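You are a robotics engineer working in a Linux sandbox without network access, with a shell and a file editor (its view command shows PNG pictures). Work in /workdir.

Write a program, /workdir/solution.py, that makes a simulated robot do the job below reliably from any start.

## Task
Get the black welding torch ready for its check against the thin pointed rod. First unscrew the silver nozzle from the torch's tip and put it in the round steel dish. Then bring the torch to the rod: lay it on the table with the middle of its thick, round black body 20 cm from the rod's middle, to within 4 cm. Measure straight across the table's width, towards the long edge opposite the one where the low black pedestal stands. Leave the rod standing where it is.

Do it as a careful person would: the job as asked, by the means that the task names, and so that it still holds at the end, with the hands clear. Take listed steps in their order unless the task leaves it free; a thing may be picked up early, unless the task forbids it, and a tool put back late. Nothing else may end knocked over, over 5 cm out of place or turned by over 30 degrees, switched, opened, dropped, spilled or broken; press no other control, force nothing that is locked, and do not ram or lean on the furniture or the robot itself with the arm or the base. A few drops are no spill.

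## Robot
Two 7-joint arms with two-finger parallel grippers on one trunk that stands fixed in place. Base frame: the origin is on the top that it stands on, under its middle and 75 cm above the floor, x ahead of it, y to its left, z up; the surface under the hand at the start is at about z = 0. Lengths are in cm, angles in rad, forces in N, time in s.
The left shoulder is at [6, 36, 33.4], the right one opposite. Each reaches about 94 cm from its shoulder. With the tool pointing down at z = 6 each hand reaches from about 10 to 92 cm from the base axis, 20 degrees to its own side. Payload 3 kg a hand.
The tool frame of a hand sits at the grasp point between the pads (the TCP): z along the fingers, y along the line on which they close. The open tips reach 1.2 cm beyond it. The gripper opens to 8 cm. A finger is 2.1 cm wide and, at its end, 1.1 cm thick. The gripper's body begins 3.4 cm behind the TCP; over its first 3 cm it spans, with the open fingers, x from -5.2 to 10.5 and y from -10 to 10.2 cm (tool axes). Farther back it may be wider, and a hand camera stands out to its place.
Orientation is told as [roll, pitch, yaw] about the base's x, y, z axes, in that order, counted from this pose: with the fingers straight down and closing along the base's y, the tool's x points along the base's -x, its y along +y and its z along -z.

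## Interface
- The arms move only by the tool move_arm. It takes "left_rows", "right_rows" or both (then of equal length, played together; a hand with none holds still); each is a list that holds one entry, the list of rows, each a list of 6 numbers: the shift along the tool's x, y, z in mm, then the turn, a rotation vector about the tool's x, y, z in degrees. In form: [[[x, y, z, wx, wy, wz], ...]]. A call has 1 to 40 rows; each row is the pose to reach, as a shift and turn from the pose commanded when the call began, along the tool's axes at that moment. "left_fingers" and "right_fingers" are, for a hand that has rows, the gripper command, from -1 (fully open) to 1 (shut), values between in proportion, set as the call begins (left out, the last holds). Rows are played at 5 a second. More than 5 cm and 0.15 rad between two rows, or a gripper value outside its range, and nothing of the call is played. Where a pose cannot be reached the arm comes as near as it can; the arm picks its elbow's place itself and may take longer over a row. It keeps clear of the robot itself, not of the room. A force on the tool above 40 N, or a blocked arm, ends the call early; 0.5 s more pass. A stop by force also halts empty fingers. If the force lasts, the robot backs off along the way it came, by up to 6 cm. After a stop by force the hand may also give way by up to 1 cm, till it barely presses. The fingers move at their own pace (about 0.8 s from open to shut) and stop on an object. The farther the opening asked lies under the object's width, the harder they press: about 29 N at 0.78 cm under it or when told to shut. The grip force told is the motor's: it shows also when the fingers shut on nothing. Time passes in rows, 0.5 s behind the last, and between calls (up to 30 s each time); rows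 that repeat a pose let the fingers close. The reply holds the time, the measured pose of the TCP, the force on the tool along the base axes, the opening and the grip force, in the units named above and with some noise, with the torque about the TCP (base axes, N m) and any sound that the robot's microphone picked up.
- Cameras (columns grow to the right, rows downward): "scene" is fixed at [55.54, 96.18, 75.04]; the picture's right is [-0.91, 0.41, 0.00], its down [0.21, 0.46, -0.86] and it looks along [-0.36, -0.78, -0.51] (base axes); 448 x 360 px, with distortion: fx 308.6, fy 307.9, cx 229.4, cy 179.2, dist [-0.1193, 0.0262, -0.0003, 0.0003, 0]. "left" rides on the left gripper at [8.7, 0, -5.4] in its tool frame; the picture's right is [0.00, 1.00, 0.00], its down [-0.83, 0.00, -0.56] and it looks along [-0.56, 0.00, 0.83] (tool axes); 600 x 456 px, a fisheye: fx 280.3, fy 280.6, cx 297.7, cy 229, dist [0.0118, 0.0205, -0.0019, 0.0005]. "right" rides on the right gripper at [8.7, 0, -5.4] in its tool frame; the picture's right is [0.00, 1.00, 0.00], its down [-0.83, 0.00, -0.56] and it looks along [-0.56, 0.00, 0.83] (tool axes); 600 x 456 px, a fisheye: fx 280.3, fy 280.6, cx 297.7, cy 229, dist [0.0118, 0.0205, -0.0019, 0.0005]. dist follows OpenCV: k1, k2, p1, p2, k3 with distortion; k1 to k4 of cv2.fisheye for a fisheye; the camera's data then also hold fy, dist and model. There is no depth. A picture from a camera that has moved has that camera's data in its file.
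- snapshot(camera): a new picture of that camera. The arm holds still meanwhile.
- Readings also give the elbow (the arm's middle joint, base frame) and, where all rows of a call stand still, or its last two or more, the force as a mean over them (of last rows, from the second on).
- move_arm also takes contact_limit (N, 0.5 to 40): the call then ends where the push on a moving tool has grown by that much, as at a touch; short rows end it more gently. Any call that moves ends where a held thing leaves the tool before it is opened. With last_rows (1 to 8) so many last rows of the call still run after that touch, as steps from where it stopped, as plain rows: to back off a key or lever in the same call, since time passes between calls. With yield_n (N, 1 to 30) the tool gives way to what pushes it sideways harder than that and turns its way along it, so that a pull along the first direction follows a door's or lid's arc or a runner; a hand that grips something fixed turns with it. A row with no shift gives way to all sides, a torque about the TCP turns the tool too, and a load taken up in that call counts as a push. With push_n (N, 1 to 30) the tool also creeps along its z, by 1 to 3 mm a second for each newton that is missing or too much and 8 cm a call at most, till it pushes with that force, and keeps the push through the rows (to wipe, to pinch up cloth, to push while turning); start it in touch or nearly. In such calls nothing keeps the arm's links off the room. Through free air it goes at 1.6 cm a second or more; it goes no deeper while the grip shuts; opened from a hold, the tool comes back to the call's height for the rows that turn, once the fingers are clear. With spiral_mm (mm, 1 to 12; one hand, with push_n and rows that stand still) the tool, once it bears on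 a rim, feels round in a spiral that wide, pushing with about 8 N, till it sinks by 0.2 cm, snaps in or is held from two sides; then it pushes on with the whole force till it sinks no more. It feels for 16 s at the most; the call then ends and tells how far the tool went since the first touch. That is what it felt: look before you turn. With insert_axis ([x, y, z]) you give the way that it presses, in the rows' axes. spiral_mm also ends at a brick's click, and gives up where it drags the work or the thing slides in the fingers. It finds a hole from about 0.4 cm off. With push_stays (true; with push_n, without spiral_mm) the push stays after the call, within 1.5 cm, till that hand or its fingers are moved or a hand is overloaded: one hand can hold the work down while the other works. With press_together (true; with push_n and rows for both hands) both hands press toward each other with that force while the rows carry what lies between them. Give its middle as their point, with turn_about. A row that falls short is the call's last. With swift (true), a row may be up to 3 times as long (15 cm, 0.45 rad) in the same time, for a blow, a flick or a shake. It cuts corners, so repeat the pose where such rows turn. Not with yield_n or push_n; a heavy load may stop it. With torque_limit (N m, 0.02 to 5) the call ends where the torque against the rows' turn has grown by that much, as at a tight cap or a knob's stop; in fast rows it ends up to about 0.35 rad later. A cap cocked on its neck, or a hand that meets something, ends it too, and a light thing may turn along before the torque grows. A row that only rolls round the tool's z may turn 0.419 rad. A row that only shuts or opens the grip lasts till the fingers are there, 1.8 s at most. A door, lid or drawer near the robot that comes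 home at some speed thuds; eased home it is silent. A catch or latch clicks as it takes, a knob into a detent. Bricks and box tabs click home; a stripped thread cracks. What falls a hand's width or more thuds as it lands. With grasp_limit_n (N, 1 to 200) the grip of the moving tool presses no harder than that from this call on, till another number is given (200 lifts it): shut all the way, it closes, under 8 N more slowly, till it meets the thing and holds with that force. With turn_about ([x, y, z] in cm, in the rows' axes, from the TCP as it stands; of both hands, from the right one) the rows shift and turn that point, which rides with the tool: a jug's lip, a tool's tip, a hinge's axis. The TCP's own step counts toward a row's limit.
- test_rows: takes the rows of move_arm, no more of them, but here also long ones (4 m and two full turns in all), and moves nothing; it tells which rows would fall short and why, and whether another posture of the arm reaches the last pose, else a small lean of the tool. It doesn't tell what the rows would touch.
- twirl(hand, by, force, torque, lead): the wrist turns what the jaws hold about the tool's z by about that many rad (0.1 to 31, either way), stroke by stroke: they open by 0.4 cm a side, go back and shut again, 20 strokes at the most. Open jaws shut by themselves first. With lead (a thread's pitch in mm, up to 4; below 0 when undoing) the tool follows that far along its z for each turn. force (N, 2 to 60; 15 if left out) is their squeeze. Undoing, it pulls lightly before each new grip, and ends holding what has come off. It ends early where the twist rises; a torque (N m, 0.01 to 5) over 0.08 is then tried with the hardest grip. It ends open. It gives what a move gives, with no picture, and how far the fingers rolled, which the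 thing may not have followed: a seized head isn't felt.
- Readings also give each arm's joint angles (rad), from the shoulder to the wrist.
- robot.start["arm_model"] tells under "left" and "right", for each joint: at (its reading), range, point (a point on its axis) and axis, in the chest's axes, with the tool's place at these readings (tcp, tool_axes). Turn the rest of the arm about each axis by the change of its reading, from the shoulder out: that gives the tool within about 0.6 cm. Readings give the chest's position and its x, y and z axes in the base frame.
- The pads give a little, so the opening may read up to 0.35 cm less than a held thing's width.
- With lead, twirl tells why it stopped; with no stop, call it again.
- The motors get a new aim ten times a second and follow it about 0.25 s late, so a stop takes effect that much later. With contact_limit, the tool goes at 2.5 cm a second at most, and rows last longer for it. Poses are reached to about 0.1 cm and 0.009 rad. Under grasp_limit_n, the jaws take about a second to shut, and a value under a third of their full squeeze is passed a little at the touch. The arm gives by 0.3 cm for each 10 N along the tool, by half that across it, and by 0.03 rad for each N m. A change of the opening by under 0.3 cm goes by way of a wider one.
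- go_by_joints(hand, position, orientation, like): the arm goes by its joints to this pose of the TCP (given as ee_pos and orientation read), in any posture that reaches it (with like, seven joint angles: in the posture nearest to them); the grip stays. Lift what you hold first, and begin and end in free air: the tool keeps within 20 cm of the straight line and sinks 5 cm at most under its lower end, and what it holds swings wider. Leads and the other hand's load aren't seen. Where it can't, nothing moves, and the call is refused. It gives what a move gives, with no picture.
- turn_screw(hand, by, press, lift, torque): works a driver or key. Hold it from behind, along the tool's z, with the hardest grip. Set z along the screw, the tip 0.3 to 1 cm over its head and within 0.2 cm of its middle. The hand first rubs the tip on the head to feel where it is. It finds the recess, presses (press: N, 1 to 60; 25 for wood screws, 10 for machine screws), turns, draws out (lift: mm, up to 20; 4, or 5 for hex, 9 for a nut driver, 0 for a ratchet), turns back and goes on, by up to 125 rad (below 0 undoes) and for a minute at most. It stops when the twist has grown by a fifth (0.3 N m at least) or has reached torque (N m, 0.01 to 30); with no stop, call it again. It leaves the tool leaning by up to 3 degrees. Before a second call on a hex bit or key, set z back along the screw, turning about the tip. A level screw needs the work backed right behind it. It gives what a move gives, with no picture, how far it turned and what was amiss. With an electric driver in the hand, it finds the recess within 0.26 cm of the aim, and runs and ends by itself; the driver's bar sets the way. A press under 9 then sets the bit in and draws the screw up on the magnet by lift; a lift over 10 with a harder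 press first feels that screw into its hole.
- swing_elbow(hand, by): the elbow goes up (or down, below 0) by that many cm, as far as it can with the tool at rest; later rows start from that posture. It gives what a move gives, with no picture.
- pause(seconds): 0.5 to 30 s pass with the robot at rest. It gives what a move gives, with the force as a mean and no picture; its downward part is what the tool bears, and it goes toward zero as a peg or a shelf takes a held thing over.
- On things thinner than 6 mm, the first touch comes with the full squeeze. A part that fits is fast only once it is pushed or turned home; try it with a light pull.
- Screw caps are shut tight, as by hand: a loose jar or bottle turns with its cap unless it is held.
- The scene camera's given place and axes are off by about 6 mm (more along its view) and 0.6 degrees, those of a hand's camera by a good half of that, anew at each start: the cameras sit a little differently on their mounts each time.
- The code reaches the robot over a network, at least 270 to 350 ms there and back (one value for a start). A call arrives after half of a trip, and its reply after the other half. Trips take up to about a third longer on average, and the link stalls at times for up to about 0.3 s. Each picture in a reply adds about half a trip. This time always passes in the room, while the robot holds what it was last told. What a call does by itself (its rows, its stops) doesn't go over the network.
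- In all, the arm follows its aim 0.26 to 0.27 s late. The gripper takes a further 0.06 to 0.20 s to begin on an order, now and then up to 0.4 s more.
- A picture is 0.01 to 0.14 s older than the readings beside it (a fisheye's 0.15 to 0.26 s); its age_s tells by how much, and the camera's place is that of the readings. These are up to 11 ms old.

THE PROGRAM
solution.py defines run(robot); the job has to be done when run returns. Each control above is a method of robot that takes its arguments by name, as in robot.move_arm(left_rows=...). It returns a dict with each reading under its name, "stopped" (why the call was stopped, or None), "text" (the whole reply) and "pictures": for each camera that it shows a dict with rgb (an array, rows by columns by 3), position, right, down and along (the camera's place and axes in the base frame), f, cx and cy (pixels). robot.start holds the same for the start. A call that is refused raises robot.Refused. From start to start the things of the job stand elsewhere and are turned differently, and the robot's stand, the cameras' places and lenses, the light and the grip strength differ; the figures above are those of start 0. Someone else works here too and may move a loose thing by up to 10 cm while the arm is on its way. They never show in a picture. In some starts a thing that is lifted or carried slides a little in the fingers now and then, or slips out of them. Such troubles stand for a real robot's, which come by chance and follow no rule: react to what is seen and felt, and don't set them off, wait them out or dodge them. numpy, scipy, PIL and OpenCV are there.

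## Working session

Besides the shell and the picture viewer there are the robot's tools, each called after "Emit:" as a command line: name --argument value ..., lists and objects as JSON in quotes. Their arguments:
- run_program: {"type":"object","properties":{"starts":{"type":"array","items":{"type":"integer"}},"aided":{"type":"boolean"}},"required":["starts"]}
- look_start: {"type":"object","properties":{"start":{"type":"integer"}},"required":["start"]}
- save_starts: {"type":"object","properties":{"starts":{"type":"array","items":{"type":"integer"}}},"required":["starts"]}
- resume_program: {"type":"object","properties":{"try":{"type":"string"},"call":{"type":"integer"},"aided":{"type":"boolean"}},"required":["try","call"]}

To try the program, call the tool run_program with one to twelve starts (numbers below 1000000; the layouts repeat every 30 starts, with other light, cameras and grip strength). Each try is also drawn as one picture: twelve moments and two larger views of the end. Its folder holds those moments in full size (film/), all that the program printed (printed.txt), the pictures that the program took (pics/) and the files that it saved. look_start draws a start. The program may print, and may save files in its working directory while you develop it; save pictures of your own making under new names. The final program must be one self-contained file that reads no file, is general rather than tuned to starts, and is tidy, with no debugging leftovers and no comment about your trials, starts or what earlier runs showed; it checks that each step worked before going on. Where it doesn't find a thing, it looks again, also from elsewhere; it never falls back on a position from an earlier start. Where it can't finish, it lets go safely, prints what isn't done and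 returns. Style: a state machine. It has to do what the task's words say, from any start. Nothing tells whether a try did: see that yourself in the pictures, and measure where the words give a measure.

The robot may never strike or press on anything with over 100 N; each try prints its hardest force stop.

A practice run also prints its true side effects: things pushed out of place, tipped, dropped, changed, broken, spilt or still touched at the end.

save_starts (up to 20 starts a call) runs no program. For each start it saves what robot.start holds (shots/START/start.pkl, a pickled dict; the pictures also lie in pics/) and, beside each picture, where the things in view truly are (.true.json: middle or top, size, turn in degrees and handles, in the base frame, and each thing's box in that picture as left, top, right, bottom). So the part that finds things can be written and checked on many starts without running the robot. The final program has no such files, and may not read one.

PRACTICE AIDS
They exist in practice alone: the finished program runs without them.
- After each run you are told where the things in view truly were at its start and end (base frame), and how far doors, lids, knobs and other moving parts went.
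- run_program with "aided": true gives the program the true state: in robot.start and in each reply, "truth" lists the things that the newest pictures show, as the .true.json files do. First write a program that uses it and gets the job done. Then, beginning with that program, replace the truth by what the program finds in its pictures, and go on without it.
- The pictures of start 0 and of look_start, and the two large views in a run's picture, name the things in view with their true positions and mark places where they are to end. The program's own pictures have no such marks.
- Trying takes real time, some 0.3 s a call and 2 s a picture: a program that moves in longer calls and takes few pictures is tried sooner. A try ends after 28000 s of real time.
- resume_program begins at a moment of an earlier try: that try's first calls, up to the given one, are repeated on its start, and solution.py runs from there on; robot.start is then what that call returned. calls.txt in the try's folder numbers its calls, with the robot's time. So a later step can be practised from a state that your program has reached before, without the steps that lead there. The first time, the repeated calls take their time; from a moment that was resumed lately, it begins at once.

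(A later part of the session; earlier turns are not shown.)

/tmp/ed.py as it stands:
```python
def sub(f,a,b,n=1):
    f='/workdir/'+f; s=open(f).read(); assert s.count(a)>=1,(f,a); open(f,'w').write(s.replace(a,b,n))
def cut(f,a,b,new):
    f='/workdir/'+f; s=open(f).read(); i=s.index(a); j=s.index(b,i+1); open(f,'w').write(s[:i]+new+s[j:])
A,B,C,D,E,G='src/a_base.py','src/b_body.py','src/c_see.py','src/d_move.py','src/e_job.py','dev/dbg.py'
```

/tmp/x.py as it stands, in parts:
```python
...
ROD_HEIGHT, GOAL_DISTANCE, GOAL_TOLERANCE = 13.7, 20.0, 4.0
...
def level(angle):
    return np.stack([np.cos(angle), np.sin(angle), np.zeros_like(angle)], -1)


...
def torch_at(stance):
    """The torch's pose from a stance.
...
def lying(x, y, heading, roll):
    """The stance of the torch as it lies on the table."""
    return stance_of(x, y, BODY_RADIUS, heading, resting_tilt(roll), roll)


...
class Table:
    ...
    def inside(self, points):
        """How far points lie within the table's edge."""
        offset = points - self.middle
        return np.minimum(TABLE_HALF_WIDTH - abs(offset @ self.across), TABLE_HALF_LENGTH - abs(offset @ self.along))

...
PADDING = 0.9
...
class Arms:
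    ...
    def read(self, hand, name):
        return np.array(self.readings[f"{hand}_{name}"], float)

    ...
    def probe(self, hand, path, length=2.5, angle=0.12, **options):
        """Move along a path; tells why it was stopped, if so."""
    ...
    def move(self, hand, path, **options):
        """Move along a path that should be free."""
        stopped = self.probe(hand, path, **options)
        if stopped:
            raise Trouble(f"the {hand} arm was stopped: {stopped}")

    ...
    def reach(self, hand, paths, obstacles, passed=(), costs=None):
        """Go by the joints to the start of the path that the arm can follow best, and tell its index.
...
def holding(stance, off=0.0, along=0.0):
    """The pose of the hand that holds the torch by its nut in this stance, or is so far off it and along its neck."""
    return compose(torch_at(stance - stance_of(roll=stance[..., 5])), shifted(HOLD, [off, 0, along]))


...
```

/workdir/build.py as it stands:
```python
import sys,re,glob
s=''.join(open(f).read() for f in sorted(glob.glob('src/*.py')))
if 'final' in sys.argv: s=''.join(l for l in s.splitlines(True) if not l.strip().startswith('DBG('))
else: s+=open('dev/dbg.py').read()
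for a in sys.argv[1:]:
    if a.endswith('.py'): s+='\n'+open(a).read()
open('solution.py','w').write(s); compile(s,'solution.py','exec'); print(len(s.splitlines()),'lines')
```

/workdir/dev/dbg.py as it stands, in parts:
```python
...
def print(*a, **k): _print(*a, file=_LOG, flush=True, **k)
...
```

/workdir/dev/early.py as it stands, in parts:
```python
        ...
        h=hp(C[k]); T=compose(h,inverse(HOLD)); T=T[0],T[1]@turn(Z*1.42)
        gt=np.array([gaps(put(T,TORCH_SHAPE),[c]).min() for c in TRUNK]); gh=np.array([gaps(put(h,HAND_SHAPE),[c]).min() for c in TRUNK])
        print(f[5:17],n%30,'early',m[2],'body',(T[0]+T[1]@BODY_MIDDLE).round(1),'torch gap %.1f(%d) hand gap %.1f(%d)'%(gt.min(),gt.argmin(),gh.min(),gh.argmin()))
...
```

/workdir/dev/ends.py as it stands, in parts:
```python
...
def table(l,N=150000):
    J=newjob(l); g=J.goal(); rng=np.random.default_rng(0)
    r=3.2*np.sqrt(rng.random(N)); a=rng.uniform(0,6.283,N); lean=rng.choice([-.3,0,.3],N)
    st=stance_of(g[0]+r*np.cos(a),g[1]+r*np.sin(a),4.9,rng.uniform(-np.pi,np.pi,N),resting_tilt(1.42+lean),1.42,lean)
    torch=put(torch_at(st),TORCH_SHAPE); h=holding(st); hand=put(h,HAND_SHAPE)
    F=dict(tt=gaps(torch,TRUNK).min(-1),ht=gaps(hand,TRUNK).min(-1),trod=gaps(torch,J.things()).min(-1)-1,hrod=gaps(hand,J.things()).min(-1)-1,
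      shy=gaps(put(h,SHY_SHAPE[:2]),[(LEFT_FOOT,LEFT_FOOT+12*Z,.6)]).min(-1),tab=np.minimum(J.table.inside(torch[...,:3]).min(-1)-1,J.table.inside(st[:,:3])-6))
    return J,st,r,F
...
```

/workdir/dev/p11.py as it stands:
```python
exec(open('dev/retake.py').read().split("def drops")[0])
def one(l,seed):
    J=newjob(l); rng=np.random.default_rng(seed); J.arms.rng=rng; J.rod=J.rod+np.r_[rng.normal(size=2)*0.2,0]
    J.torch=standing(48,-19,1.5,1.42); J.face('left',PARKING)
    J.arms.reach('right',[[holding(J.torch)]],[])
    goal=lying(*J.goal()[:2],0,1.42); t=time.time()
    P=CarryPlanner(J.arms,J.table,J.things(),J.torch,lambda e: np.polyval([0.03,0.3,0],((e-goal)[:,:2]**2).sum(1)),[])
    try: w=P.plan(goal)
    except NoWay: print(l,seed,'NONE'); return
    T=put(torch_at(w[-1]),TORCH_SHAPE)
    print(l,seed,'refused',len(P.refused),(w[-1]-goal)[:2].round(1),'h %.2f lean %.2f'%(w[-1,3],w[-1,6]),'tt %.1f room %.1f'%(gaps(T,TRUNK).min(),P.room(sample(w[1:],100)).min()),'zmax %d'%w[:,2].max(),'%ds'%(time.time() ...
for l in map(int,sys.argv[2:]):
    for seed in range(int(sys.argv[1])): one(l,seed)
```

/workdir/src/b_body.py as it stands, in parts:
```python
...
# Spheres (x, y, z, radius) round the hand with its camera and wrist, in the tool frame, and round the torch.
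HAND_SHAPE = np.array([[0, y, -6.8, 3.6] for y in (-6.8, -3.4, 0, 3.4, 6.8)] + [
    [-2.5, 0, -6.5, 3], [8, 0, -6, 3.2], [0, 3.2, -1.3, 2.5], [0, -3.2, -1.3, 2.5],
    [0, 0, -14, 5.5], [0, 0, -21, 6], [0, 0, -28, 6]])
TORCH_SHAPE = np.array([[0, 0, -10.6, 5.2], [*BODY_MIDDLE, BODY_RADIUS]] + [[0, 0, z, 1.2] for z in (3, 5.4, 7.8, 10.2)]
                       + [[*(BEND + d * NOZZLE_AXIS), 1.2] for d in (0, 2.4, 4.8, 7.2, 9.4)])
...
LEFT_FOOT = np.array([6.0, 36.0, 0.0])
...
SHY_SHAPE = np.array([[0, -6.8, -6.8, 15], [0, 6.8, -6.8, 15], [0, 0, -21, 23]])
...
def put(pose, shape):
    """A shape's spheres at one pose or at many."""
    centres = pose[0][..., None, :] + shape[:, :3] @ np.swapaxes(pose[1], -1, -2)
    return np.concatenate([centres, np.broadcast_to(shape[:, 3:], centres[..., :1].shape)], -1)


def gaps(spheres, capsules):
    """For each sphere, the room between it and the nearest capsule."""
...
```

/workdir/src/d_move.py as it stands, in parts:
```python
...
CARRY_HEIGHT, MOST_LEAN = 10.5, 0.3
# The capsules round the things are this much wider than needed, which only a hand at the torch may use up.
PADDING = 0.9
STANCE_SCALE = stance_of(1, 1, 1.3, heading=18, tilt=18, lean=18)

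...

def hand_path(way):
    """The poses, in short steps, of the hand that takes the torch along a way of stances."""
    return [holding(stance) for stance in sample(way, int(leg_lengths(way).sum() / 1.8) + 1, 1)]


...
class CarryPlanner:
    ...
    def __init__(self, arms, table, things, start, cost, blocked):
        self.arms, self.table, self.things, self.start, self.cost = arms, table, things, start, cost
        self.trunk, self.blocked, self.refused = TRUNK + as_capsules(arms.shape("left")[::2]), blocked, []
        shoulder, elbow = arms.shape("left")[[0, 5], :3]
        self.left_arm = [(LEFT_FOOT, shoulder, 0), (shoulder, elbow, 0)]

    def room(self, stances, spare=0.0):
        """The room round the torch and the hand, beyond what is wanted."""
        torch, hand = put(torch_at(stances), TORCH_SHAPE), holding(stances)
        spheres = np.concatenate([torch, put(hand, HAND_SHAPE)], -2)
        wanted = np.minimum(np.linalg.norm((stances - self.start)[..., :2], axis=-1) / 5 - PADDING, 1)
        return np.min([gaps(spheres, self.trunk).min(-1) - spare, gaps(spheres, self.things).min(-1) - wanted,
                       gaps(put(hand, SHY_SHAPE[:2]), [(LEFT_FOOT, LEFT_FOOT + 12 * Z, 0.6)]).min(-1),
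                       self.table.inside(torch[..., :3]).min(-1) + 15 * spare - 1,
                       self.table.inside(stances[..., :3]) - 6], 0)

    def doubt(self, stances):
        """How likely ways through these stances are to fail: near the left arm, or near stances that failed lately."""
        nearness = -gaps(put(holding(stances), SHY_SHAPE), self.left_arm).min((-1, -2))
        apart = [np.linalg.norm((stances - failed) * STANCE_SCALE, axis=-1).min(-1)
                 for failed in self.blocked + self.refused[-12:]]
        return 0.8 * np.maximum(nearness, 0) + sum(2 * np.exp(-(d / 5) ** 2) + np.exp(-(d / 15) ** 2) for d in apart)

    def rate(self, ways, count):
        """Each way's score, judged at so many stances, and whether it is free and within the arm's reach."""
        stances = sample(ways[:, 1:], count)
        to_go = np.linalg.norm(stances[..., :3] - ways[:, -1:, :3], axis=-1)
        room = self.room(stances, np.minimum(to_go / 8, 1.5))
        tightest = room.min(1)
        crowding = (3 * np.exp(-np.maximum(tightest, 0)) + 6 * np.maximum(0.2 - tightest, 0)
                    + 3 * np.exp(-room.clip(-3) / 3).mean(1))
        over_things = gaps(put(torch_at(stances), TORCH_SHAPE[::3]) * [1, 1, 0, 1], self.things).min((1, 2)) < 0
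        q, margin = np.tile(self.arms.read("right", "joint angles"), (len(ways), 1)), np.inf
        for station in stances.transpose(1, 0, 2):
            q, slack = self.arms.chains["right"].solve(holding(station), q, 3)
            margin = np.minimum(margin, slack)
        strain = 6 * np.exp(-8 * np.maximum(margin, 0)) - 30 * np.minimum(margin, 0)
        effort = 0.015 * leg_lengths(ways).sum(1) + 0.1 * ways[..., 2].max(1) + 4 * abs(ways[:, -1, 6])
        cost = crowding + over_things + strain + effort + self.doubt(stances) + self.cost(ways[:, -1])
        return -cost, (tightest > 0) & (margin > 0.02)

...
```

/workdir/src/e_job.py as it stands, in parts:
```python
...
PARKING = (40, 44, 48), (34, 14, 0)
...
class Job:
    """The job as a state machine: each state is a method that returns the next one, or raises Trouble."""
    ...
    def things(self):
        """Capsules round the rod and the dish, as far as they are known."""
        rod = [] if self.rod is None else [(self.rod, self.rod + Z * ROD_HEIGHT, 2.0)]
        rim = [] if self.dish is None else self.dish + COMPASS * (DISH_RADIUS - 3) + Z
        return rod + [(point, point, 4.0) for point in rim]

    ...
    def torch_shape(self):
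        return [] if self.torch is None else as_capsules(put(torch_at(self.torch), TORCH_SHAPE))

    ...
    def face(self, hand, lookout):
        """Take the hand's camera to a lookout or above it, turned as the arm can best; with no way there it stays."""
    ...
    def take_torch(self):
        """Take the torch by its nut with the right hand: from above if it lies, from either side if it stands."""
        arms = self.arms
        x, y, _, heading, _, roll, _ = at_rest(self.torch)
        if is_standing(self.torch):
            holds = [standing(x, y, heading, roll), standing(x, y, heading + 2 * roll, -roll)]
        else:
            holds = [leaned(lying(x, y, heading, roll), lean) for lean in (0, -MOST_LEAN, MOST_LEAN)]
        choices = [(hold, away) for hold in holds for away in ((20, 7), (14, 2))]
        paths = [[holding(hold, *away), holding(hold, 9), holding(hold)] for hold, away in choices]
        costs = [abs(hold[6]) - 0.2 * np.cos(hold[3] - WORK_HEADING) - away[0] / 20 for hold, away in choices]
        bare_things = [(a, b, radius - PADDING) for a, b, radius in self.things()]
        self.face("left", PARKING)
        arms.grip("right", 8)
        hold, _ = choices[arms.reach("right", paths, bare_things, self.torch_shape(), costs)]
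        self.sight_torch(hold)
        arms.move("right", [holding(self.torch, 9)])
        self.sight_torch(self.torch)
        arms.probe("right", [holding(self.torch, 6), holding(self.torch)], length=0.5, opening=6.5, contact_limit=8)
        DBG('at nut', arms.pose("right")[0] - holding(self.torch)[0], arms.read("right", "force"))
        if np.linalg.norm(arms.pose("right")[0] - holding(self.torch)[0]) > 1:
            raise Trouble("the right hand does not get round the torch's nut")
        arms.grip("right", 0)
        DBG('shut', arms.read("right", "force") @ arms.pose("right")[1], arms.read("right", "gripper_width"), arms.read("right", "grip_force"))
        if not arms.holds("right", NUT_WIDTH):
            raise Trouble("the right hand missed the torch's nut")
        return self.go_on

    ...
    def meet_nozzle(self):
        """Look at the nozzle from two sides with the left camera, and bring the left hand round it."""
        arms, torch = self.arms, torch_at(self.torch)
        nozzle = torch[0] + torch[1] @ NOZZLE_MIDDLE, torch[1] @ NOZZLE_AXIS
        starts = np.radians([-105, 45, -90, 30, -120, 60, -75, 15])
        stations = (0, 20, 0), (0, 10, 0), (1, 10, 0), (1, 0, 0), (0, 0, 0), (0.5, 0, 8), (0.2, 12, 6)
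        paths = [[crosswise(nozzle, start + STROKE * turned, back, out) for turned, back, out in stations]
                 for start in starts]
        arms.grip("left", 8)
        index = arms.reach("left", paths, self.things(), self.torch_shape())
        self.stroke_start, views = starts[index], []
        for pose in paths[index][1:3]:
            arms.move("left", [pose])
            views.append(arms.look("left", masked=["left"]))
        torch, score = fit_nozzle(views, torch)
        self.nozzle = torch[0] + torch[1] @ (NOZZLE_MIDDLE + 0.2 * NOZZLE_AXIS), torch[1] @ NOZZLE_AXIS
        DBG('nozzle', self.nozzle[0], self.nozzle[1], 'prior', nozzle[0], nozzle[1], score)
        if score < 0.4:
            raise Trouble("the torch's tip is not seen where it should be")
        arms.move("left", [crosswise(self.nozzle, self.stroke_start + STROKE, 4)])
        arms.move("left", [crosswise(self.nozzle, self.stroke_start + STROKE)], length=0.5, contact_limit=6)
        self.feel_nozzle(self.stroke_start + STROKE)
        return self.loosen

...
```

View /workdir/v/rod.png

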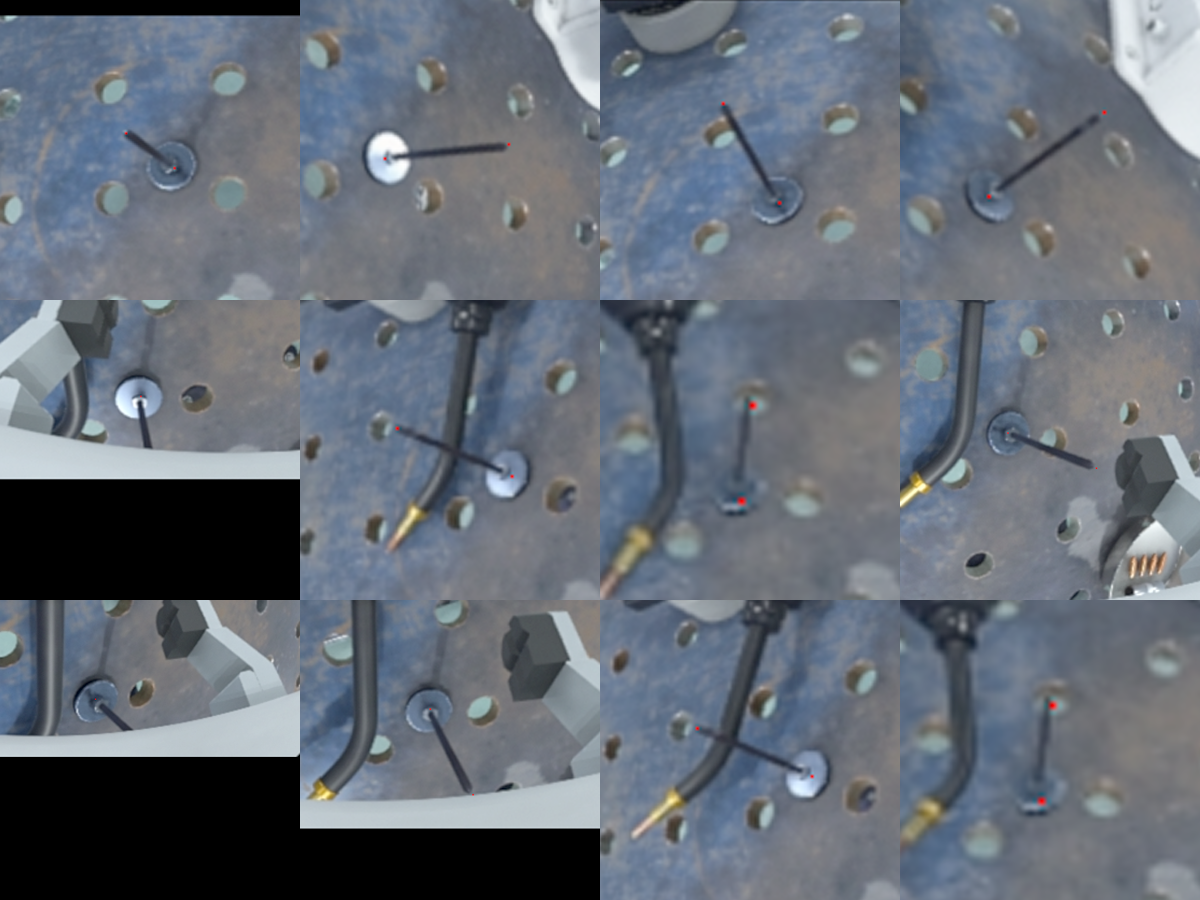

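```bash
cd /workdir && cat > dev/x_map.py <<'EOF'
def go_on(self):
    a = self.arms
    self.face("left", PARKING)
    print('rod', self.rod)
    h = 0.3
    R = holding(lying(0, 0, h, 1.42))[1]
    top = self.rod + Z * ROD_HEIGHT
    along, side = level(h), level(h + np.pi / 2)
    def pose(u, v, z): return (self.rod - along * u - side * v + Z * z, R)
    a.reach("right", [[pose(12, 0, 22), pose(12, 0, 4), pose(20, 8, 4), pose(4, -8, 10)]], self.things()[1:] + self.torch_shape())
    for u in (6, 9, 11, 13, 15, 18):
        for v in (-10, -8, -6, -4, 0, 4, 5, 6, 7, 8, 10):
            z0 = min(18, 24 - u * 0.9)
            a.move("right", [pose(u, v, z0)])
            s = a.probe("right", [pose(u, v, 2.5)], length=0.4, contact_limit=2.5)
            P, Rm = a.pose("right")
            t = (top - P) @ Rm
            print('MAP', u, v, 'hit' if s else 'free', t.round(2).tolist(), 'gap %.1f' % gaps(put((P, Rm), HAND_SHAPE), [(self.rod, top, 0)]).min(), a.read("right", "force"))
            a.move("right", [pose(u, v, z0)])
    return None
Job.go_on = go_on
EOF
python3 build.py dev/x_map.py
```

```text
1449 lines
```

Emit:
run_program --starts '[15]'

```text
start 15: the program ran to its end; ended at 490 s after 209 calls; force stops 0; side effects: none; picture: runs/090_start15/film.png
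truly, at the start (base frame, cm): welding torch middle [51.9, -21.4, 3.9], turned -19.0 degrees; gas nozzle middle [47.4, -5.9, 1.1], turned -19.0 degrees; steel parts dish middle [55.4, 22.9, 2.1], turned 105.0 degrees; welding table top top [30.0, 15.0, 0.0], turned -90.0 degrees; contact tip middle [57.8, 23.5, 1.7], turned -165.0 degrees; contact tip middle [56.2, 23.1, 1.7], turned -160.0 degrees; contact tip middle [54.5, 22.7, 1.7], turned -155.0 degrees; contact tip middle [52.9, 22.2, 1.7], turned -150.0 degrees; thin pointed rod middle [47.3, 11.8, 6.9], turned -78.0 degrees
truly, at the end (base frame, cm): welding torch middle [51.9, -21.4, 3.9], turned -19.0 degrees; gas nozzle middle [47.4, -5.9, 1.1], turned -19.0 degrees; steel parts dish middle [55.4, 22.9, 2.1], turned 105.0 degrees; welding table top top [30.0, 15.0, 0.0], turned -90.0 degrees; thin pointed rod middle [47.3, 12.0, 6.9], turned -78.0 degrees; contact tip middle [52.9, 22.2, 1.7], turned -150.0 degrees; contact tip middle [54.5, 22.7, 1.7], turned -155.0 degrees; contact tip middle [56.2, 23.1, 1.7], turned -160.0 degrees; contact tip middle [57.8, 23.5, 1.7], turned -165.0 degrees
Not done: the nozzle is not seen in the dish.
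Not done: the torch does not lie at its place by the rod.
```

```bash
cd /workdir && grep "MAP\|^rod" runs/090_start15/log.txt | cut -c1-90 | awk '{$1=""; print}' | column -c 200
```

```text
bash: column: command not found
```

```bash
cd /workdir && grep "MAP\|^rod" runs/090_start15/log.txt | cut -c5-80
```

```text
[47.25 11.76  0.  ]
6 -10 hit [-3.07, -9.92, -5.43] gap 1.0 [0.5 0.3 0.2]
6 -8 hit [-3.45, -8.0, -5.22] gap 0.4 [-0.7 -0.2  0.8]
6 -6 hit [-3.86, -6.11, -4.76] gap 0.8 [0.1 1.  0. ]
6 -4 hit [-3.7, -4.1, -4.77] gap 0.7 [-0.5 -0.9  0.5]
6 0 hit [-3.94, 0.06, -4.43] gap -0.5 [ 1.4 -0.3  1.3]
6 4 hit [-4.0, 4.02, -4.25] gap 1.2 [-0.3  0.  -0.3]
6 5 hit [-4.18, 5.1, -4.18] gap 1.6 [-0.1  0.1  0.6]
6 6 hit [-4.23, 5.9, -4.2] gap 1.4 [ 0.2 -1.4  1.9]
6 7 hit [-4.13, 6.96, -4.35] gap 1.2 [-0.1  0.6 -0.6]
6 8 hit [-3.8, 8.12, -4.68] gap 0.9 [ 0.2 -0.1  1.1]
6 10 hit [-3.07, 9.93, -5.53] gap 1.0 [-0.3 -0.1 -0.8]
9 -10 hit [-3.01, -10.03, -9.84] gap 1.8 [-0.9  0.3  0.5]
9 -8 hit [-4.61, -8.0, -8.12] gap 1.3 [ 0.3 -0.4  0.1]
9 -6 hit [-5.17, -5.88, -7.62] gap 1.7 [ 0.1 -0.4  1.1]
9 -4 hit [-5.12, -3.97, -7.78] gap 1.6 [ 0.1  0.9 -0.3]
9 0 hit [-5.2, 0.05, -7.73] gap -0.0 [ 0.3 -0.3  0.7]
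9 4 hit [-5.4, 3.91, -7.22] gap 1.8 [-1.   0.1  1. ]
9 5 hit [-5.5, 5.08, -7.17] gap 2.2 [-0.2 -0.9  1.3]
9 6 hit [-5.52, 6.06, -7.31] gap 2.0 [-1.5 -1.  -0.7]
9 7 hit [-5.33, 7.14, -7.46] gap 1.8 [ 0.4 -0.1  0. ]
9 8 hit [-4.99, 8.01, -8.07] gap 1.7 [-0.1 -1.   0.1]
9 10 hit [-2.99, 10.07, -9.93] gap 1.8 [0.1 0.2 0.8]
11 -10 free [-0.18, -9.95, -15.78] gap 3.4 [-0.3  0.1 -0.1]
11 -8 free [-0.25, -8.01, -15.75] gap 2.6 [ 0.3 -0.8 -0.6]
11 -6 hit [-4.88, -6.15, -10.82] gap 2.8 [ 1.1 -0.9  0.2]
11 -4 hit [-5.35, -4.18, -10.34] gap 2.2 [-0.2  0.1  1.2]
11 0 hit [-5.46, 0.05, -10.38] gap 1.1 [-0.2 -0.4  0.4]
11 4 hit [-5.33, 4.19, -10.44] gap 2.2 [-0.6 -0.1  0.3]
11 5 hit [-5.17, 5.05, -10.54] gap 2.5 [-0.2 -0.4  1.1]
11 6 hit [-4.77, 5.98, -11.1] gap 2.7 [-0.3 -0.8  0.6]
11 7 hit [-4.32, 6.89, -11.43] gap 2.7 [ 0.2 -0.3  0.9]
11 8 free [-0.33, 7.88, -15.64] gap 2.5 [0.4 0.5 0.5]
11 10 free [-0.43, 9.93, -15.73] gap 3.5 [ 0.4  0.2 -0.2]
13 -10 free [-2.11, -10.05, -16.94] gap 5.0 [-0.2 -0.4 -0.1]
13 -8 free [-1.84, -8.11, -16.96] gap 3.2 [-0.3 -0.3 -1.1]
13 -6 free [-1.94, -5.98, -16.98] gap 1.4 [-0.4  0.4  0.3]
13 -4 hit [-4.88, -4.02, -13.64] gap 0.8 [ 0.1  0.2 -0.3]
13 0 hit [-5.18, 0.01, -13.53] gap -0.3 [0.1 0.  0.3]
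13 4 free [-1.82, 3.85, -16.99] gap -0.4 [ 0.2  0.2 -0.1]
13 5 free [-1.94, 5.08, -17.07] gap 0.7 [ 0.2 -0.4 -0.2]
13 6 free [-1.77, 5.97, -17.14] gap 1.3 [-0.2 -0.2  0. ]
13 7 free [-1.95, 6.95, -17.11] gap 2.2 [-0.4  0.4  1. ]
13 8 free [-1.89, 8.07, -17.08] gap 3.2 [ 0.5 -0.8 -0.1]
13 10 free [-2.04, 10.02, -17.1] gap 4.9 [-1.2 -0.1 -0.1]
15 -10 free [-3.24, -9.83, -18.4] gap 4.7 [1.2 0.2 0.1]
15 -8 free [-3.42, -8.08, -18.52] gap 3.1 [0.1 0.4 0. ]
15 -6 free [-3.25, -6.06, -18.43] gap 1.3 [ 0.1  0.1 -0.9]
15 -4 free [-3.43, -3.97, -18.36] gap -0.1 [-0.4  0.1  0.1]
15 0 hit [-3.61, -0.06, -18.36] gap -1.5 [-0.6  0.1  0.4]
15 4 free [-3.24, 4.12, -18.6] gap -0.2 [0.6 0.1 0.1]
15 5 free [-3.51, 5.01, -18.64] gap 0.6 [0.5 0.2 0. ]
15 6 free [-3.37, 5.82, -18.46] gap 1.2 [0.3 0.5 0. ]
15 7 free [-3.39, 7.05, -18.43] gap 2.2 [-0.1  0.1 -0.4]
15 8 free [-3.52, 7.94, -18.37] gap 3.1 [0.  0.7 0. ]
15 10 free [-3.34, 10.04, -18.57] gap 4.9 [0.5 0.3 0.5]
18 -10 free [-5.51, -9.88, -20.48] gap 5.3 [-1.1 -0.6 -0.3]
18 -8 free [-5.54, -8.08, -20.57] gap 3.8 [-0.5  0.6  0.8]
18 -6 free [-5.63, -6.13, -20.47] gap 2.3 [ 0.2 -0.1 -0.1]
18 -4 free [-5.43, -4.05, -20.42] gap 0.8 [-0.5 -0.4  0.6]
18 0 free [-5.53, 0.05, -20.39] gap -0.4 [0.3 0.4 0.2]
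18 4 free [-5.5, 4.12, -20.5] gap 0.9 [ 0.3  0.8 -1. ]
18 5 free [-5.45, 4.92, -20.58] gap 1.4 [ 0.2 -0.4 -0.6]
18 6 free [-5.58, 6.14, -20.43] gap 2.3 [-0.3 -0.2 -0.1]
18 7 free [-5.5, 6.86, -20.39] gap 2.8 [-0.9  0.9  0.3]
18 8 free [-5.59, 8.1, -20.51] gap 3.9 [-0.2  0.7  0.9]
18 10 free [-5.41, 9.91, -20.5] gap 5.3 [ 0.  -1.1  0.3]
```

```bash
cd /workdir && cp -r src /tmp/src_bak8 && cat > /tmp/e1.py <<'EOF'
exec(open('/tmp/ed.py').read())
cut(B,"HAND_SHAPE = ","TORCH_SHAPE",'''HAND_SHAPE = np.array([[-0.6, y, -7.8, 4.8] for y in (-5.8, -2.9, 0, 2.9, 5.8)] + [
    [8, 0, -6, 3.2], [0, 3.2, -1.3, 2.5], [0, -3.2, -1.3, 2.5], [0, 0, -13, 5.5], [0, 0, -21, 6], [0, 0, -28, 6]])
''')
cut(D,"# The capsules round the things are this","STANCE_SCALE",'''# The room that each sphere of the carried torch and of its hand is to keep from the things.
MARGINS = np.repeat([2.2, 1.0], [len(TORCH_SHAPE), len(HAND_SHAPE)])
''')
sub(D,'''        self.left_arm = [(LEFT_FOOT, shoulder, 0), (shoulder, elbow, 0)]
''','''        self.left_arm = [(LEFT_FOOT, shoulder, 0), (shoulder, elbow, 0)]
        self.first_room = np.minimum(gaps(carried(start), things) - 0.2, 0)
''')
cut(D,'''        """The room round the torch and the hand, beyond what''',"    def doubt",'''        """The room round the torch and the hand, beyond what is wanted; they may start with less."""
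        spheres, gone = carried(stances), np.linalg.norm((stances - self.start)[..., None, :2], axis=-1)
        wanted = np.minimum(self.first_room + gone / 4, MARGINS)
        return np.min([gaps(spheres, self.trunk).min(-1) - spare, (gaps(spheres, self.things) - wanted).min(-1),
                       gaps(put(holding(stances), SHY_SHAPE[:2]), [(LEFT_FOOT, LEFT_FOOT + 12 * Z, 0.6)]).min(-1),
                       self.table.inside(spheres[..., :len(TORCH_SHAPE), :3]).min(-1) + 15 * spare - 1,
                       self.table.inside(stances[..., :3]) - 6], 0)

''')
sub(D,'''def hand_path(way):''','''def carried(stance):
    """Spheres round the torch in this stance and round the hand that holds it."""
    return np.concatenate([put(torch_at(stance), TORCH_SHAPE), put(holding(stance), HAND_SHAPE)], -2)


def hand_path(way):''')
sub(E,"[(self.rod, self.rod + Z * ROD_HEIGHT, 2.0)]","[(self.rod, self.rod + Z * ROD_HEIGHT, 0.7), (self.rod, self.rod, 1.8)]")
sub(E,'''        bare_things = [(a, b, radius - PADDING) for a, b, radius in self.things()]
''','')
sub(E,'paths, bare_things, self','paths, self.things(), self')
EOF
python3 /tmp/e1.py; grep -n "things()\[" src/*.py; grep -n "PADDING" src/*.py dev/*.py | head
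```

```text
src/e_job.py:361:        path = paths[arms.reach("left", paths, self.things()[:1] + self.torch_shape(),
src/e_job.py:386:        obstacles = self.things()[:1 if in_dish else None] + self.torch_shape()
```

```bash
cd /workdir && cat > /tmp/e2.py <<'EOF'
exec(open('/tmp/ed.py').read())
sub(E,"[(self.rod, self.rod + Z * ROD_HEIGHT, 0.7), (self.rod, self.rod, 1.8)]","[(self.rod, self.rod + Z * ROD_HEIGHT, 0.8)]")
sub(D,"self.things).min((1, 2)) < 0","self.things).min((1, 2)) < 1.2")
sub('dev/ends.py',"trod=gaps(torch,J.things()).min(-1)-1,","trod=gaps(torch,J.things()).min(-1)-2.2,")
EOF
python3 /tmp/e2.py; nproc; (for l in 22 13 29 9 28 26 12 3 8 0 5 6; do python3 dev/ends.py $l > /tmp/ends_$l.txt 2>&1 & done; wait); for l in 22 13 29 9 28 26 12 3 8 0 5 6; do head -3 /tmp/ends_$l.txt; done
```

```text
2
layout 22 [ 2.6 10.4]
  m 0 cost 3.9 [-0.1  1.5] h 0.25 lean 0.0 tt 0.3 ht 1.8 trod 0.3 hrod 0.1 shy 0.2 tab 9.5
  m 0 cost 5.9 [1.6 0.4] h 2.42 lean -0.3 tt 0.1 ht 1.6 trod 7.3 hrod 18.9 shy 0.2 tab 0.3
layout 13 [12.4 22. ]
  m 0 cost 5.4 [0.1 0.2] h 0.32 lean 0.0 tt -0.2 ht 1.8 trod 0.6 hrod -0.0 shy -0.2 tab 14.5
  m 0 cost 7.2 [ 0.5 -1.4] h 0.40 lean 0.0 tt 1.7 ht 1.6 trod 0.7 hrod -0.3 shy -0.4 tab 14.9
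layout 29 [ 4.9 12.1]
  m 0 cost 1.5 [-0.8  0. ] h -0.35 lean 0.0 tt 2.2 ht 1.1 trod 2.9 hrod 0.9 shy 8.2 tab 11.1
  m 0 cost 2.0 [-0.6  0.1] h -0.40 lean 0.0 tt 2.3 ht 0.7 trod 3.8 hrod 0.5 shy 9.0 tab 11.3
layout 9 [ 8.8 14.4]
  m 0 cost 0.7 [-0.1 -0.3] h -0.71 lean 0.0 tt 3.7 ht 1.6 trod 9.2 hrod 1.5 shy 13.0 tab 10.7
  m 0 cost 1.4 [-1.1 -0.1] h -0.35 lean 0.0 tt 4.9 ht 5.0 trod 3.3 hrod 1.1 shy 8.5 tab 9.7
layout 28 [ 9.8 11.4]
  m 0 cost 0.5 [-0.  -0.2] h -0.76 lean 0.0 tt 4.2 ht 2.0 trod 9.8 hrod 1.8 shy 16.5 tab 11.8
  m 0 cost 1.4 [-1.1 -0.1] h -0.35 lean 0.0 tt 2.8 ht 5.6 trod 3.3 hrod 1.1 shy 11.5 tab 10.7
layout 26 [9. 6.]
  m 0 cost 1.4 [0.6 0.8] h -0.96 lean 0.0 tt 1.1 ht 1.2 trod 11.1 hrod 2.9 shy 22.1 tab 11.6
  m 0 cost 2.4 [ 1.4 -0.6] h -1.22 lean 0.0 tt 0.6 ht 0.7 trod 10.7 hrod 6.9 shy 25.7 tab 12.4
layout 12 [  5.8 -13.5]
  m 0 cost 1.6 [-1.2  0.5] h 0.36 lean 0.0 tt 3.1 ht 1.6 trod 1.2 hrod 1.2 shy 23.7 tab 11.6
  m 0 cost 1.6 [-1.3 -0.2] h 0.41 lean 0.0 tt 3.8 ht 1.1 trod 1.5 hrod 1.2 shy 23.9 tab 11.5
layout 3 [ 10.4 -13.8]
  m 0 cost 0.4 [0.1 0.1] h 0.79 lean 0.0 tt 3.9 ht 2.4 trod 9.7 hrod 2.0 shy 22.2 tab 12.5
  m 0 cost 1.6 [-1.2  0.5] h 0.36 lean 0.0 tt 4.8 ht 6.2 trod 1.2 hrod 1.2 shy 25.0 tab 11.2
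layout 8 [ 11. -12.]
  m 0 cost 0.3 [ 0.1 -0. ] h 0.83 lean 0.0 tt 5.6 ht 2.5 trod 10.3 hrod 2.4 shy 20.4 tab 13.1
  m 0 cost 1.6 [-1.2  0.5] h 0.36 lean 0.0 tt 3.4 ht 6.6 trod 1.2 hrod 1.2 shy 23.5 tab 11.8
layout 0 [  1.36 -20.04]
  m 0 cost 1.2 [0.1 1.2] h 3.08 lean 0.0 tt 1.4 ht 3.8 trod 8.4 hrod 17.7 shy 34.2 tab 2.0
  m 0 cost 2.5 [0.2 1.6] h 2.79 lean 0.0 tt 0.6 ht 0.8 trod 9.0 hrod 16.4 shy 30.5 tab 7.1
layout 5 [10.  2.]
  m 0 cost 2.9 [1.7 0.3] h -1.32 lean 0.0 tt 0.6 ht 3.1 trod 10.4 hrod 7.3 shy 29.7 tab 13.7
  m 0 cost 3.2 [1.4 1. ] h -1.15 lean 0.0 tt 0.4 ht 3.5 trod 10.7 hrod 4.7 shy 27.9 tab 13.4
layout 6 [11.  4.]
  m 0 cost 1.2 [1.  0.5] h -1.14 lean 0.0 tt 1.3 ht 3.0 trod 11.1 hrod 5.3 shy 26.6 tab 14.0
  m 0 cost 1.2 [1.  0.5] h -1.21 lean 0.0 tt 1.3 ht 2.3 trod 11.1 hrod 6.2 shy 27.1 tab 14.0
```

```bash
cd /workdir && export OMP_NUM_THREADS=1 OPENBLAS_NUM_THREADS=1; (timeout 560 python3 dev/p11.py 3 13 29 0 12 > /tmp/pa.txt 2>&1 & timeout 560 python3 dev/p11.py 3 22 5 9 26 > /tmp/pb.txt 2>&1; wait); cat /tmp/pa.txt /tmp/pb.txt
```

```text
13 0 refused 0 [ 0.1 -2.1] h -0.12 lean 0.16 tt 0.3 room 0.2 zmax 10 11s
13 1 refused 0 [2.4 0. ] h 3.98 lean 0.30 tt 0.3 room -2.5 zmax 11 10s
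13 2 refused 0 [-0.2 -2.2] h -0.13 lean 0.14 tt 0.4 room 0.4 zmax 10 11s
29 0 refused 0 [-0.9 -0.1] h -0.32 lean 0.02 tt 2.0 room -2.7 zmax 19 11s
29 1 refused 0 [-0.7 -0. ] h -0.28 lean 0.13 tt 2.3 room 0.4 zmax 18 10s
29 2 refused 0 [-0.8  0. ] h -0.29 lean 0.09 tt 2.1 room 1.1 zmax 19 10s
0 0 refused 0 [-0.7  1.1] h 3.08 lean 0.17 tt 1.3 room -6.4 zmax 32 11s
0 1 refused 0 [-0.1  1.5] h 3.05 lean 0.23 tt 1.8 room -3.7 zmax 49 11s
0 2 refused 0 [-0.4  1.6] h 2.99 lean 0.16 tt 1.3 room -3.5 zmax 35 11s
12 0 refused 0 [0.1 1. ] h 0.56 lean -0.02 tt 3.2 room 0.4 zmax 20 12s
12 1 refused 0 [-0.5  0.4] h 0.40 lean -0.27 tt 3.4 room 0.8 zmax 12 11s
12 2 refused 0 [-0.8  0.5] h 0.34 lean -0.30 tt 3.4 room 0.5 zmax 28 11s
22 0 refused 0 [0.3 0.1] h -0.25 lean 0.13 tt 0.2 room -1.9 zmax 21 11s
22 1 refused 0 [-0.1 -0.2] h -0.20 lean 0.18 tt 0.1 room 0.1 zmax 20 10s
22 2 refused 0 [1.2 0.7] h 2.42 lean -0.30 tt 0.1 room -9.6 zmax 30 11s
5 0 refused 0 [2.  0.9] h -1.31 lean -0.01 tt 0.9 room 0.4 zmax 10 11s
5 1 refused 0 [1.8 1.3] h -1.13 lean 0.03 tt 0.9 room 0.4 zmax 10 11s
5 2 refused 0 [2.  0.9] h -1.37 lean -0.12 tt 0.9 room 0.5 zmax 15 11s
9 0 refused 0 [-1. -0.] h -0.61 lean 0.01 tt 3.8 room 1.4 zmax 18 11s
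9 1 refused 0 [-0.4 -0.4] h -0.64 lean 0.07 tt 3.9 room 1.6 zmax 16 11s
9 2 refused 0 [-0.6 -0.3] h -0.66 lean 0.01 tt 4.0 room 1.5 zmax 14 11s
26 0 refused 0 [1.2 0.9] h -0.99 lean -0.01 tt 1.4 room 1.0 zmax 10 13s
26 1 refused 0 [1.1 0.8] h -0.92 lean -0.01 tt 1.5 room 0.9 zmax 10 12s
26 2 refused 0 [0.9 0.8] h -0.93 lean 0.04 tt 1.2 room 0.6 zmax 10 10s
```

```bash
cd /workdir && python3 build.py
```

```text
1430 lines
```

Emit:
run_program --starts '[652,643,659,630,635,639]' --aided true

```text
start 652: the program ran to its end; ended at 337 s after 141 calls; force stops 0; side effects: none; picture: runs/091_start652/film.png
truly, at the start (base frame, cm): welding torch middle [46.9, -21.4, 3.9], turned -19.0 degrees; gas nozzle middle [42.4, -5.9, 1.1], turned -19.0 degrees; steel parts dish middle [43.8, 23.9, 2.1], turned 155.0 degrees; welding table top top [25.0, 15.0, 0.0], turned -90.0 degrees; contact tip middle [44.1, 24.6, 1.7], turned -110.0 degrees; contact tip middle [43.4, 23.1, 1.7], turned -105.0 degrees; contact tip middle [44.9, 26.2, 1.7], turned -115.0 degrees; contact tip middle [42.7, 21.5, 1.7], turned -100.0 degrees
truly, at the end (base frame, cm): welding torch middle [10.4, 4.7, 3.2], turned -146.0 degrees; gas nozzle middle [47.5, 22.8, 2.4], turned 155.0 degrees; steel parts dish middle [43.8, 23.9, 2.1], turned 155.0 degrees; welding table top top [25.0, 15.0, 0.0], turned -90.0 degrees; thin pointed rod middle [22.6, 10.4, 6.9], turned -78.0 degrees; contact tip middle [42.7, 21.5, 1.7], turned -100.0 degrees; contact tip middle [43.3, 23.2, 1.7], turned -105.0 degrees; contact tip middle [44.9, 26.2, 1.7], turned -115.0 degrees; contact tip middle [44.1, 24.6, 1.7], turned -110.0 degrees
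    check [ 3.27 10.02  4.9  -0.16  1.72  1.62  0.  ] [22.63 10.44  0.  ] 0.8

start 643: the program ran to its end; ended at 359 s after 155 calls; force stops 0; side effects: none; picture: runs/091_start643/film.png
truly, at the start (base frame, cm): welding torch middle [51.9, -21.4, 3.9], turned -19.0 degrees; gas nozzle middle [47.4, -5.9, 1.1], turned -19.0 degrees; steel parts dish middle [54.0, 33.3, 2.1], turned -44.0 degrees; welding table top top [30.0, 15.0, 0.0], turned -90.0 degrees; contact tip middle [52.3, 31.5, 1.7], turned 46.0 degrees; contact tip middle [53.4, 32.7, 1.7], turned 51.0 degrees; contact tip middle [54.6, 34.0, 1.7], turned 56.0 degrees; contact tip middle [55.8, 35.2, 1.7], turned 61.0 degrees; thin pointed rod middle [32.4, 22.0, 6.9], turned -78.0 degrees
truly, at the end (base frame, cm): welding torch middle [18.7, 14.8, 3.8], turned -141.0 degrees; gas nozzle middle [56.3, 31.1, 2.4], turned -45.0 degrees; steel parts dish middle [54.0, 33.3, 2.1], turned -44.0 degrees; welding table top top [30.0, 15.0, 0.0], turned -90.0 degrees; contact tip middle [52.3, 31.5, 1.7], turned 46.0 degrees; contact tip middle [53.4, 32.7, 1.7], turned 51.0 degrees; contact tip middle [54.6, 34.0, 1.7], turned 56.0 degrees; contact tip middle [55.8, 35.2, 1.7], turned 61.0 degrees
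    check [10.95 19.6   4.9  -0.19  1.75  1.46  0.  ] [32.14 21.76  0.  ] 2.2

start 659: the program ran to its end; ended at 347 s after 149 calls; force stops 0; side effects: none; picture: runs/091_start659/film.png
truly, at the start (base frame, cm): welding torch middle [46.9, -21.4, 3.9], turned -19.0 degrees; gas nozzle middle [42.4, -5.9, 1.1], turned -19.0 degrees; steel parts dish middle [40.5, 42.1, 2.1], turned -137.0 degrees; welding table top top [25.0, 15.0, 0.0], turned -90.0 degrees; contact tip middle [42.3, 40.2, 1.7], turned -32.0 degrees; contact tip middle [41.1, 41.4, 1.7], turned -37.0 degrees; contact tip middle [40.0, 42.7, 1.7], turned -42.0 degrees; contact tip middle [38.8, 43.9, 1.7], turned -47.0 degrees
truly, at the end (base frame, cm): welding torch middle [11.5, 6.6, 3.8], turned -147.0 degrees; gas nozzle middle [42.5, 44.4, 2.4], turned 45.0 degrees; steel parts dish middle [40.5, 42.1, 2.1], turned -137.0 degrees; welding table top top [25.0, 15.0, 0.0], turned -90.0 degrees; thin pointed rod middle [24.9, 12.1, 6.9], turned -78.0 degrees; contact tip middle [42.3, 40.2, 1.7], turned -32.0 degrees; contact tip middle [41.1, 41.4, 1.7], turned -37.0 degrees; contact tip middle [40.0, 42.7, 1.7], turned -42.0 degrees; contact tip middle [38.8, 43.9, 1.7], turned -47.0 degrees
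    check [ 4.27 12.17  4.9  -0.28  1.74  1.53  0.  ] [24.8  12.19  0.  ] 0.48

start 630: the program ran to its end; ended at 360 s after 146 calls; force stops 0; side effects: none; picture: runs/091_start630/film.png
truly, at the start (base frame, cm): welding torch middle [48.3, -3.2, 3.9], turned 26.0 degrees; gas nozzle middle [34.1, 4.6, 1.1], turned 26.0 degrees; steel parts dish middle [20.8, 23.2, 2.1], turned 100.0 degrees
truly, at the end (base frame, cm): welding torch middle [-7.9, -14.0, 3.2], turned 41.0 degrees; gas nozzle middle [19.9, 20.3, 2.4], turned -94.0 degrees; steel parts dish middle [20.8, 23.0, 2.1], turned 99.0 degrees; welding table top top [7.1, 7.1, 0.0], turned -45.0 degrees; thin pointed rod middle [15.5, -5.9, 6.9], turned -33.0 degrees
    check [  0.17 -17.96   4.9    3.05   1.72   1.58   0.  ] [15.32 -5.87  0.  ] 2.18

start 635: the program ran to its end; ended at 353 s after 149 calls; force stops 0; side effects: none; picture: runs/091_start635/film.png
truly, at the start (base frame, cm): welding torch middle [51.9, -21.4, 3.9], turned -19.0 degrees; gas nozzle middle [47.4, -5.9, 1.1], turned -19.0 degrees; steel parts dish middle [57.5, 8.6, 2.1], turned -80.0 degrees; welding table top top [30.0, 15.0, 0.0], turned -90.0 degrees; contact tip middle [56.7, 8.5, 1.7], turned 15.0 degrees; contact tip middle [55.0, 8.2, 1.7], turned 10.0 degrees; contact tip middle [58.4, 8.8, 1.7], turned 20.0 degrees; contact tip middle [60.1, 9.1, 1.7], turned 25.0 degrees; thin pointed rod middle [29.7, 2.1, 6.9], turned -78.0 degrees
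truly, at the end (base frame, cm): welding torch middle [11.1, -6.1, 3.8], turned 154.0 degrees; gas nozzle middle [58.7, 5.8, 2.4], turned -80.0 degrees; steel parts dish middle [57.5, 8.6, 2.1], turned -80.0 degrees; welding table top top [30.0, 15.0, 0.0], turned -90.0 degrees; thin pointed rod middle [29.7, 2.1, 6.9], turned -78.0 degrees
    check [12.07  3.1   4.9  -1.31  1.76  1.42  0.  ] [29.51  2.11  0.  ] 2.71

start 639: the program ran to its end; ended at 365 s after 155 calls; force stops 0; side effects: none; picture: runs/091_start639/film.png
truly, at the start (base frame, cm): welding torch middle [51.9, -26.4, 3.9], turned -19.0 degrees; gas nozzle middle [47.4, -10.9, 1.1], turned -19.0 degrees; steel parts dish middle [60.2, 2.4, 2.1], turned -84.0 degrees; welding table top top [30.0, 10.0, 0.0], turned -90.0 degrees; contact tip middle [57.7, 2.1, 1.7], turned 6.0 degrees; contact tip middle [59.4, 2.3, 1.7], turned 11.0 degrees; contact tip middle [61.1, 2.5, 1.7], turned 16.0 degrees; contact tip middle [62.8, 2.7, 1.7], turned 21.0 degrees; thin pointed rod middle [28.8, 14.4, 6.9], turned -78.0 degrees
truly, at the end (base frame, cm): welding torch middle [13.1, 5.4, 3.8], turned -173.0 degrees; gas nozzle middle [60.7, -0.6, 2.4], turned -85.0 degrees; steel parts dish middle [60.2, 2.4, 2.1], turned -84.0 degrees; welding table top top [30.0, 10.0, 0.0], turned -90.0 degrees
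    check [ 9.21 13.66  4.9  -0.75  1.76  1.43  0.  ] [29.04 15.18  0.  ] 0.7
```

```bash
cd /workdir && for s in 652 643 659 630 635 639; do echo "--- $s"; awk '/^==/{st=$2} /reach/{ if ($7+0<3) print st, $2,$3,$4,$5,$6,$7}' runs/091_start$s/log.txt | tr '\n' ';'; echo; sed -n '/== lay_torch/,$p' runs/091_start$s/log.txt | grep "carry\|touched\|bear\|stop\|sight\|lifted\|carried" | tail -9 | cut -c1-210; done
```

```text
--- 652

    carry [[49.3, -22.0, 10.5, 1.7, 0.4], [45.4, -13.4, 16.9, 0.9, 0.6], [3.0, 12.8, 25.7, -0.4, 1.7]] [ 3.06 10.37  4.9  -0.23  1.72  1.42  0.2 ] score -9.49 36
    lifted [ -0.5   0.3 -12.1] [0.03 0.03 0.01] 3.6
    carried [  0.    0.4 -11.7] [ 0.1  -0.67 -0.12] 3.6
    stop 132 move_arm stopped in row 33 (right hand): the force on the tool changed by as much as was asked; the
    touched [0.15 0.   0.09] [ 1.8  0.2 -8.6] 3.6
      bear [ 1.8  0.2 -8.6] [9.56 8.86 4.04]
      bear [ 1.8  1.5 -5.7] [9.57 8.81 3.98]
    sight [ 3.27 10.02  4.9  -0.16  1.72  1.62  0.  ] 0.49 moved [ 0.21 -0.35  0.    0.07]
--- 643
survey left 9 margin 0.48 room 0.2;survey right 6 margin 0.45 room 0.9;
    carry [[45.9, 3.5, 10.5, 1.6, 0.6], [41.5, 4.9, 14.8, -0.3, 1.7], [11.3, 13.6, 12.0, -0.5, 1.8]] [10.84 19.52  4.9  -0.17  1.75  1.42  0.04] score -9.51 199
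    lifted [  0.4  -0.7 -12.6] [-0.   -0.03 -0.01] 3.61
    carried [  1.    0.5 -13.1] [ 0.02 -0.7  -0.03] 3.61
    stop 137 move_arm stopped in row 38 (right hand): the force on the tool changed by as much as was asked; the
    touched [ 0.02 -0.02  0.23] [-0.2  0.7 -7.9] 3.61
      bear [-0.2  0.7 -7.9] [17.25 18.39  3.94]
      bear [ 0.3 -1.1 -4.7] [17.28 18.43  3.89]
    sight [10.95 19.6   4.9  -0.19  1.75  1.46  0.  ] 0.68 moved [ 0.12  0.07  0.   -0.01]
--- 659

    carry [[45.5, -8.7, 11.8, 1.2, 0.3], [36.9, -8.5, 18.2, 0.3, 1.2], [3.9, 13.6, 18.3, -0.4, 1.7]] [ 4.01 11.94  4.9  -0.27  1.74  1.42  0.11] score -6.32 241
    lifted [  0.1  -1.5 -12. ] [-0.01 -0.02  0.01] 3.58
    carried [  0.2  -0.2 -12.8] [ 0.06 -0.69 -0.07] 3.61
    stop 140 move_arm stopped in row 6 (right hand): the force on the tool changed by as much as was asked; the 
    touched [ 0.04 -0.06  0.36] [ -0.9   1.3 -10.1] 3.61
      bear [ -0.9   1.3 -10.1] [10.32 10.14  4.18]
      bear [ 0.6 -0.7 -4.6] [10.28 10.16  4.09]
    sight [ 4.27 12.17  4.9  -0.28  1.74  1.53  0.  ] 0.62 moved [ 0.26  0.23  0.   -0.01]
--- 630

    carry [[46.1, -18.7, 49.0, 2.0, 1.5], [33.0, -25.7, 50.3, 2.6, 1.2], [-8.2, -14.4, 24.1, 3.1, 1.7]] [  0.13 -18.98   4.9    3.02   1.72   1.42   0.16] score -13.47 60
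    lifted [  0.6  -0.9 -11.6] [-0.03  0.01  0.01] 3.64
    carried [ -0.8   0.  -12.1] [ 0.05 -0.7  -0.12] 3.64
    stop 137 move_arm stopped in row 31 (right hand): the force on the tool changed by as much as was asked; the
    touched [-0.13  0.09  0.26] [ -0.1   1.1 -10.8] 3.64
      bear [ -0.1   1.1 -10.8] [ -6.48 -18.12   4.16]
      bear [-4.9  1.1 -3.2] [ -6.51 -18.15   4.11]
    sight [  0.17 -17.96   4.9    3.05   1.72   1.58   0.  ] 0.56 moved [0.04 1.01 0.   0.03]
--- 635

    carry [[54.1, -17.1, 12.9, 1.5, 0.7], [35.0, -16.6, 10.5, 0.5, 0.9], [16.1, 3.2, 8.4, -1.3, 1.8]] [12.01  2.96  4.9  -1.31  1.76  1.42 -0.  ] score -12.91 118
    lifted [ -0.2  -0.2 -11.9] [ 0.04 -0.02 -0.02] 3.62
    carried [ -0.6   0.1 -11.3] [-0.02 -0.74  0.  ] 3.62
    stop 140 move_arm stopped in row 21 (right hand): the force on the tool changed by as much as was asked; the
    touched [0.01 0.04 0.23] [ 2.1 -8.3  3.2] 3.62
      bear [ 2.1 -8.3  3.2] [13.72 -3.25  3.88]
      bear [ -0.4   0.2 -11.9] [13.64 -3.19  3.93]
    sight [12.07  3.1   4.9  -1.31  1.76  1.42  0.  ] 0.59 moved [ 0.06  0.14  0.   -0.01]
--- 639

    carry [[51.3, -32.4, 14.4, 1.2, 0.7], [41.1, -15.7, 11.0, 0.4, 1.2], [9.3, 13.5, 14.9, -0.8, 1.8]] [ 9.1  13.74  4.9  -0.74  1.76  1.42  0.01] score -5.33 251
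    lifted [ -0.4  -0.7 -11.8] [-0.01 -0.03  0.02] 3.62
    carried [  0.   -0.7 -12.2] [ 0.04 -0.76  0.01] 3.62
    stop 137 move_arm stopped in row 33 (right hand): the force on the tool changed by as much as was asked; the
    touched [ 0.16 -0.01  0.88] [ 0.3 -0.3 -8.9] 3.62
      bear [ 0.3 -0.3 -8.9] [14.03  9.34  4.56]
      bear [ 2.2 -1.6 -4.1] [14.06  9.33  4.51]
    sight [ 9.21 13.66  4.9  -0.75  1.76  1.43  0.  ] 0.67 moved [ 0.11 -0.08  0.   -0.01]
```

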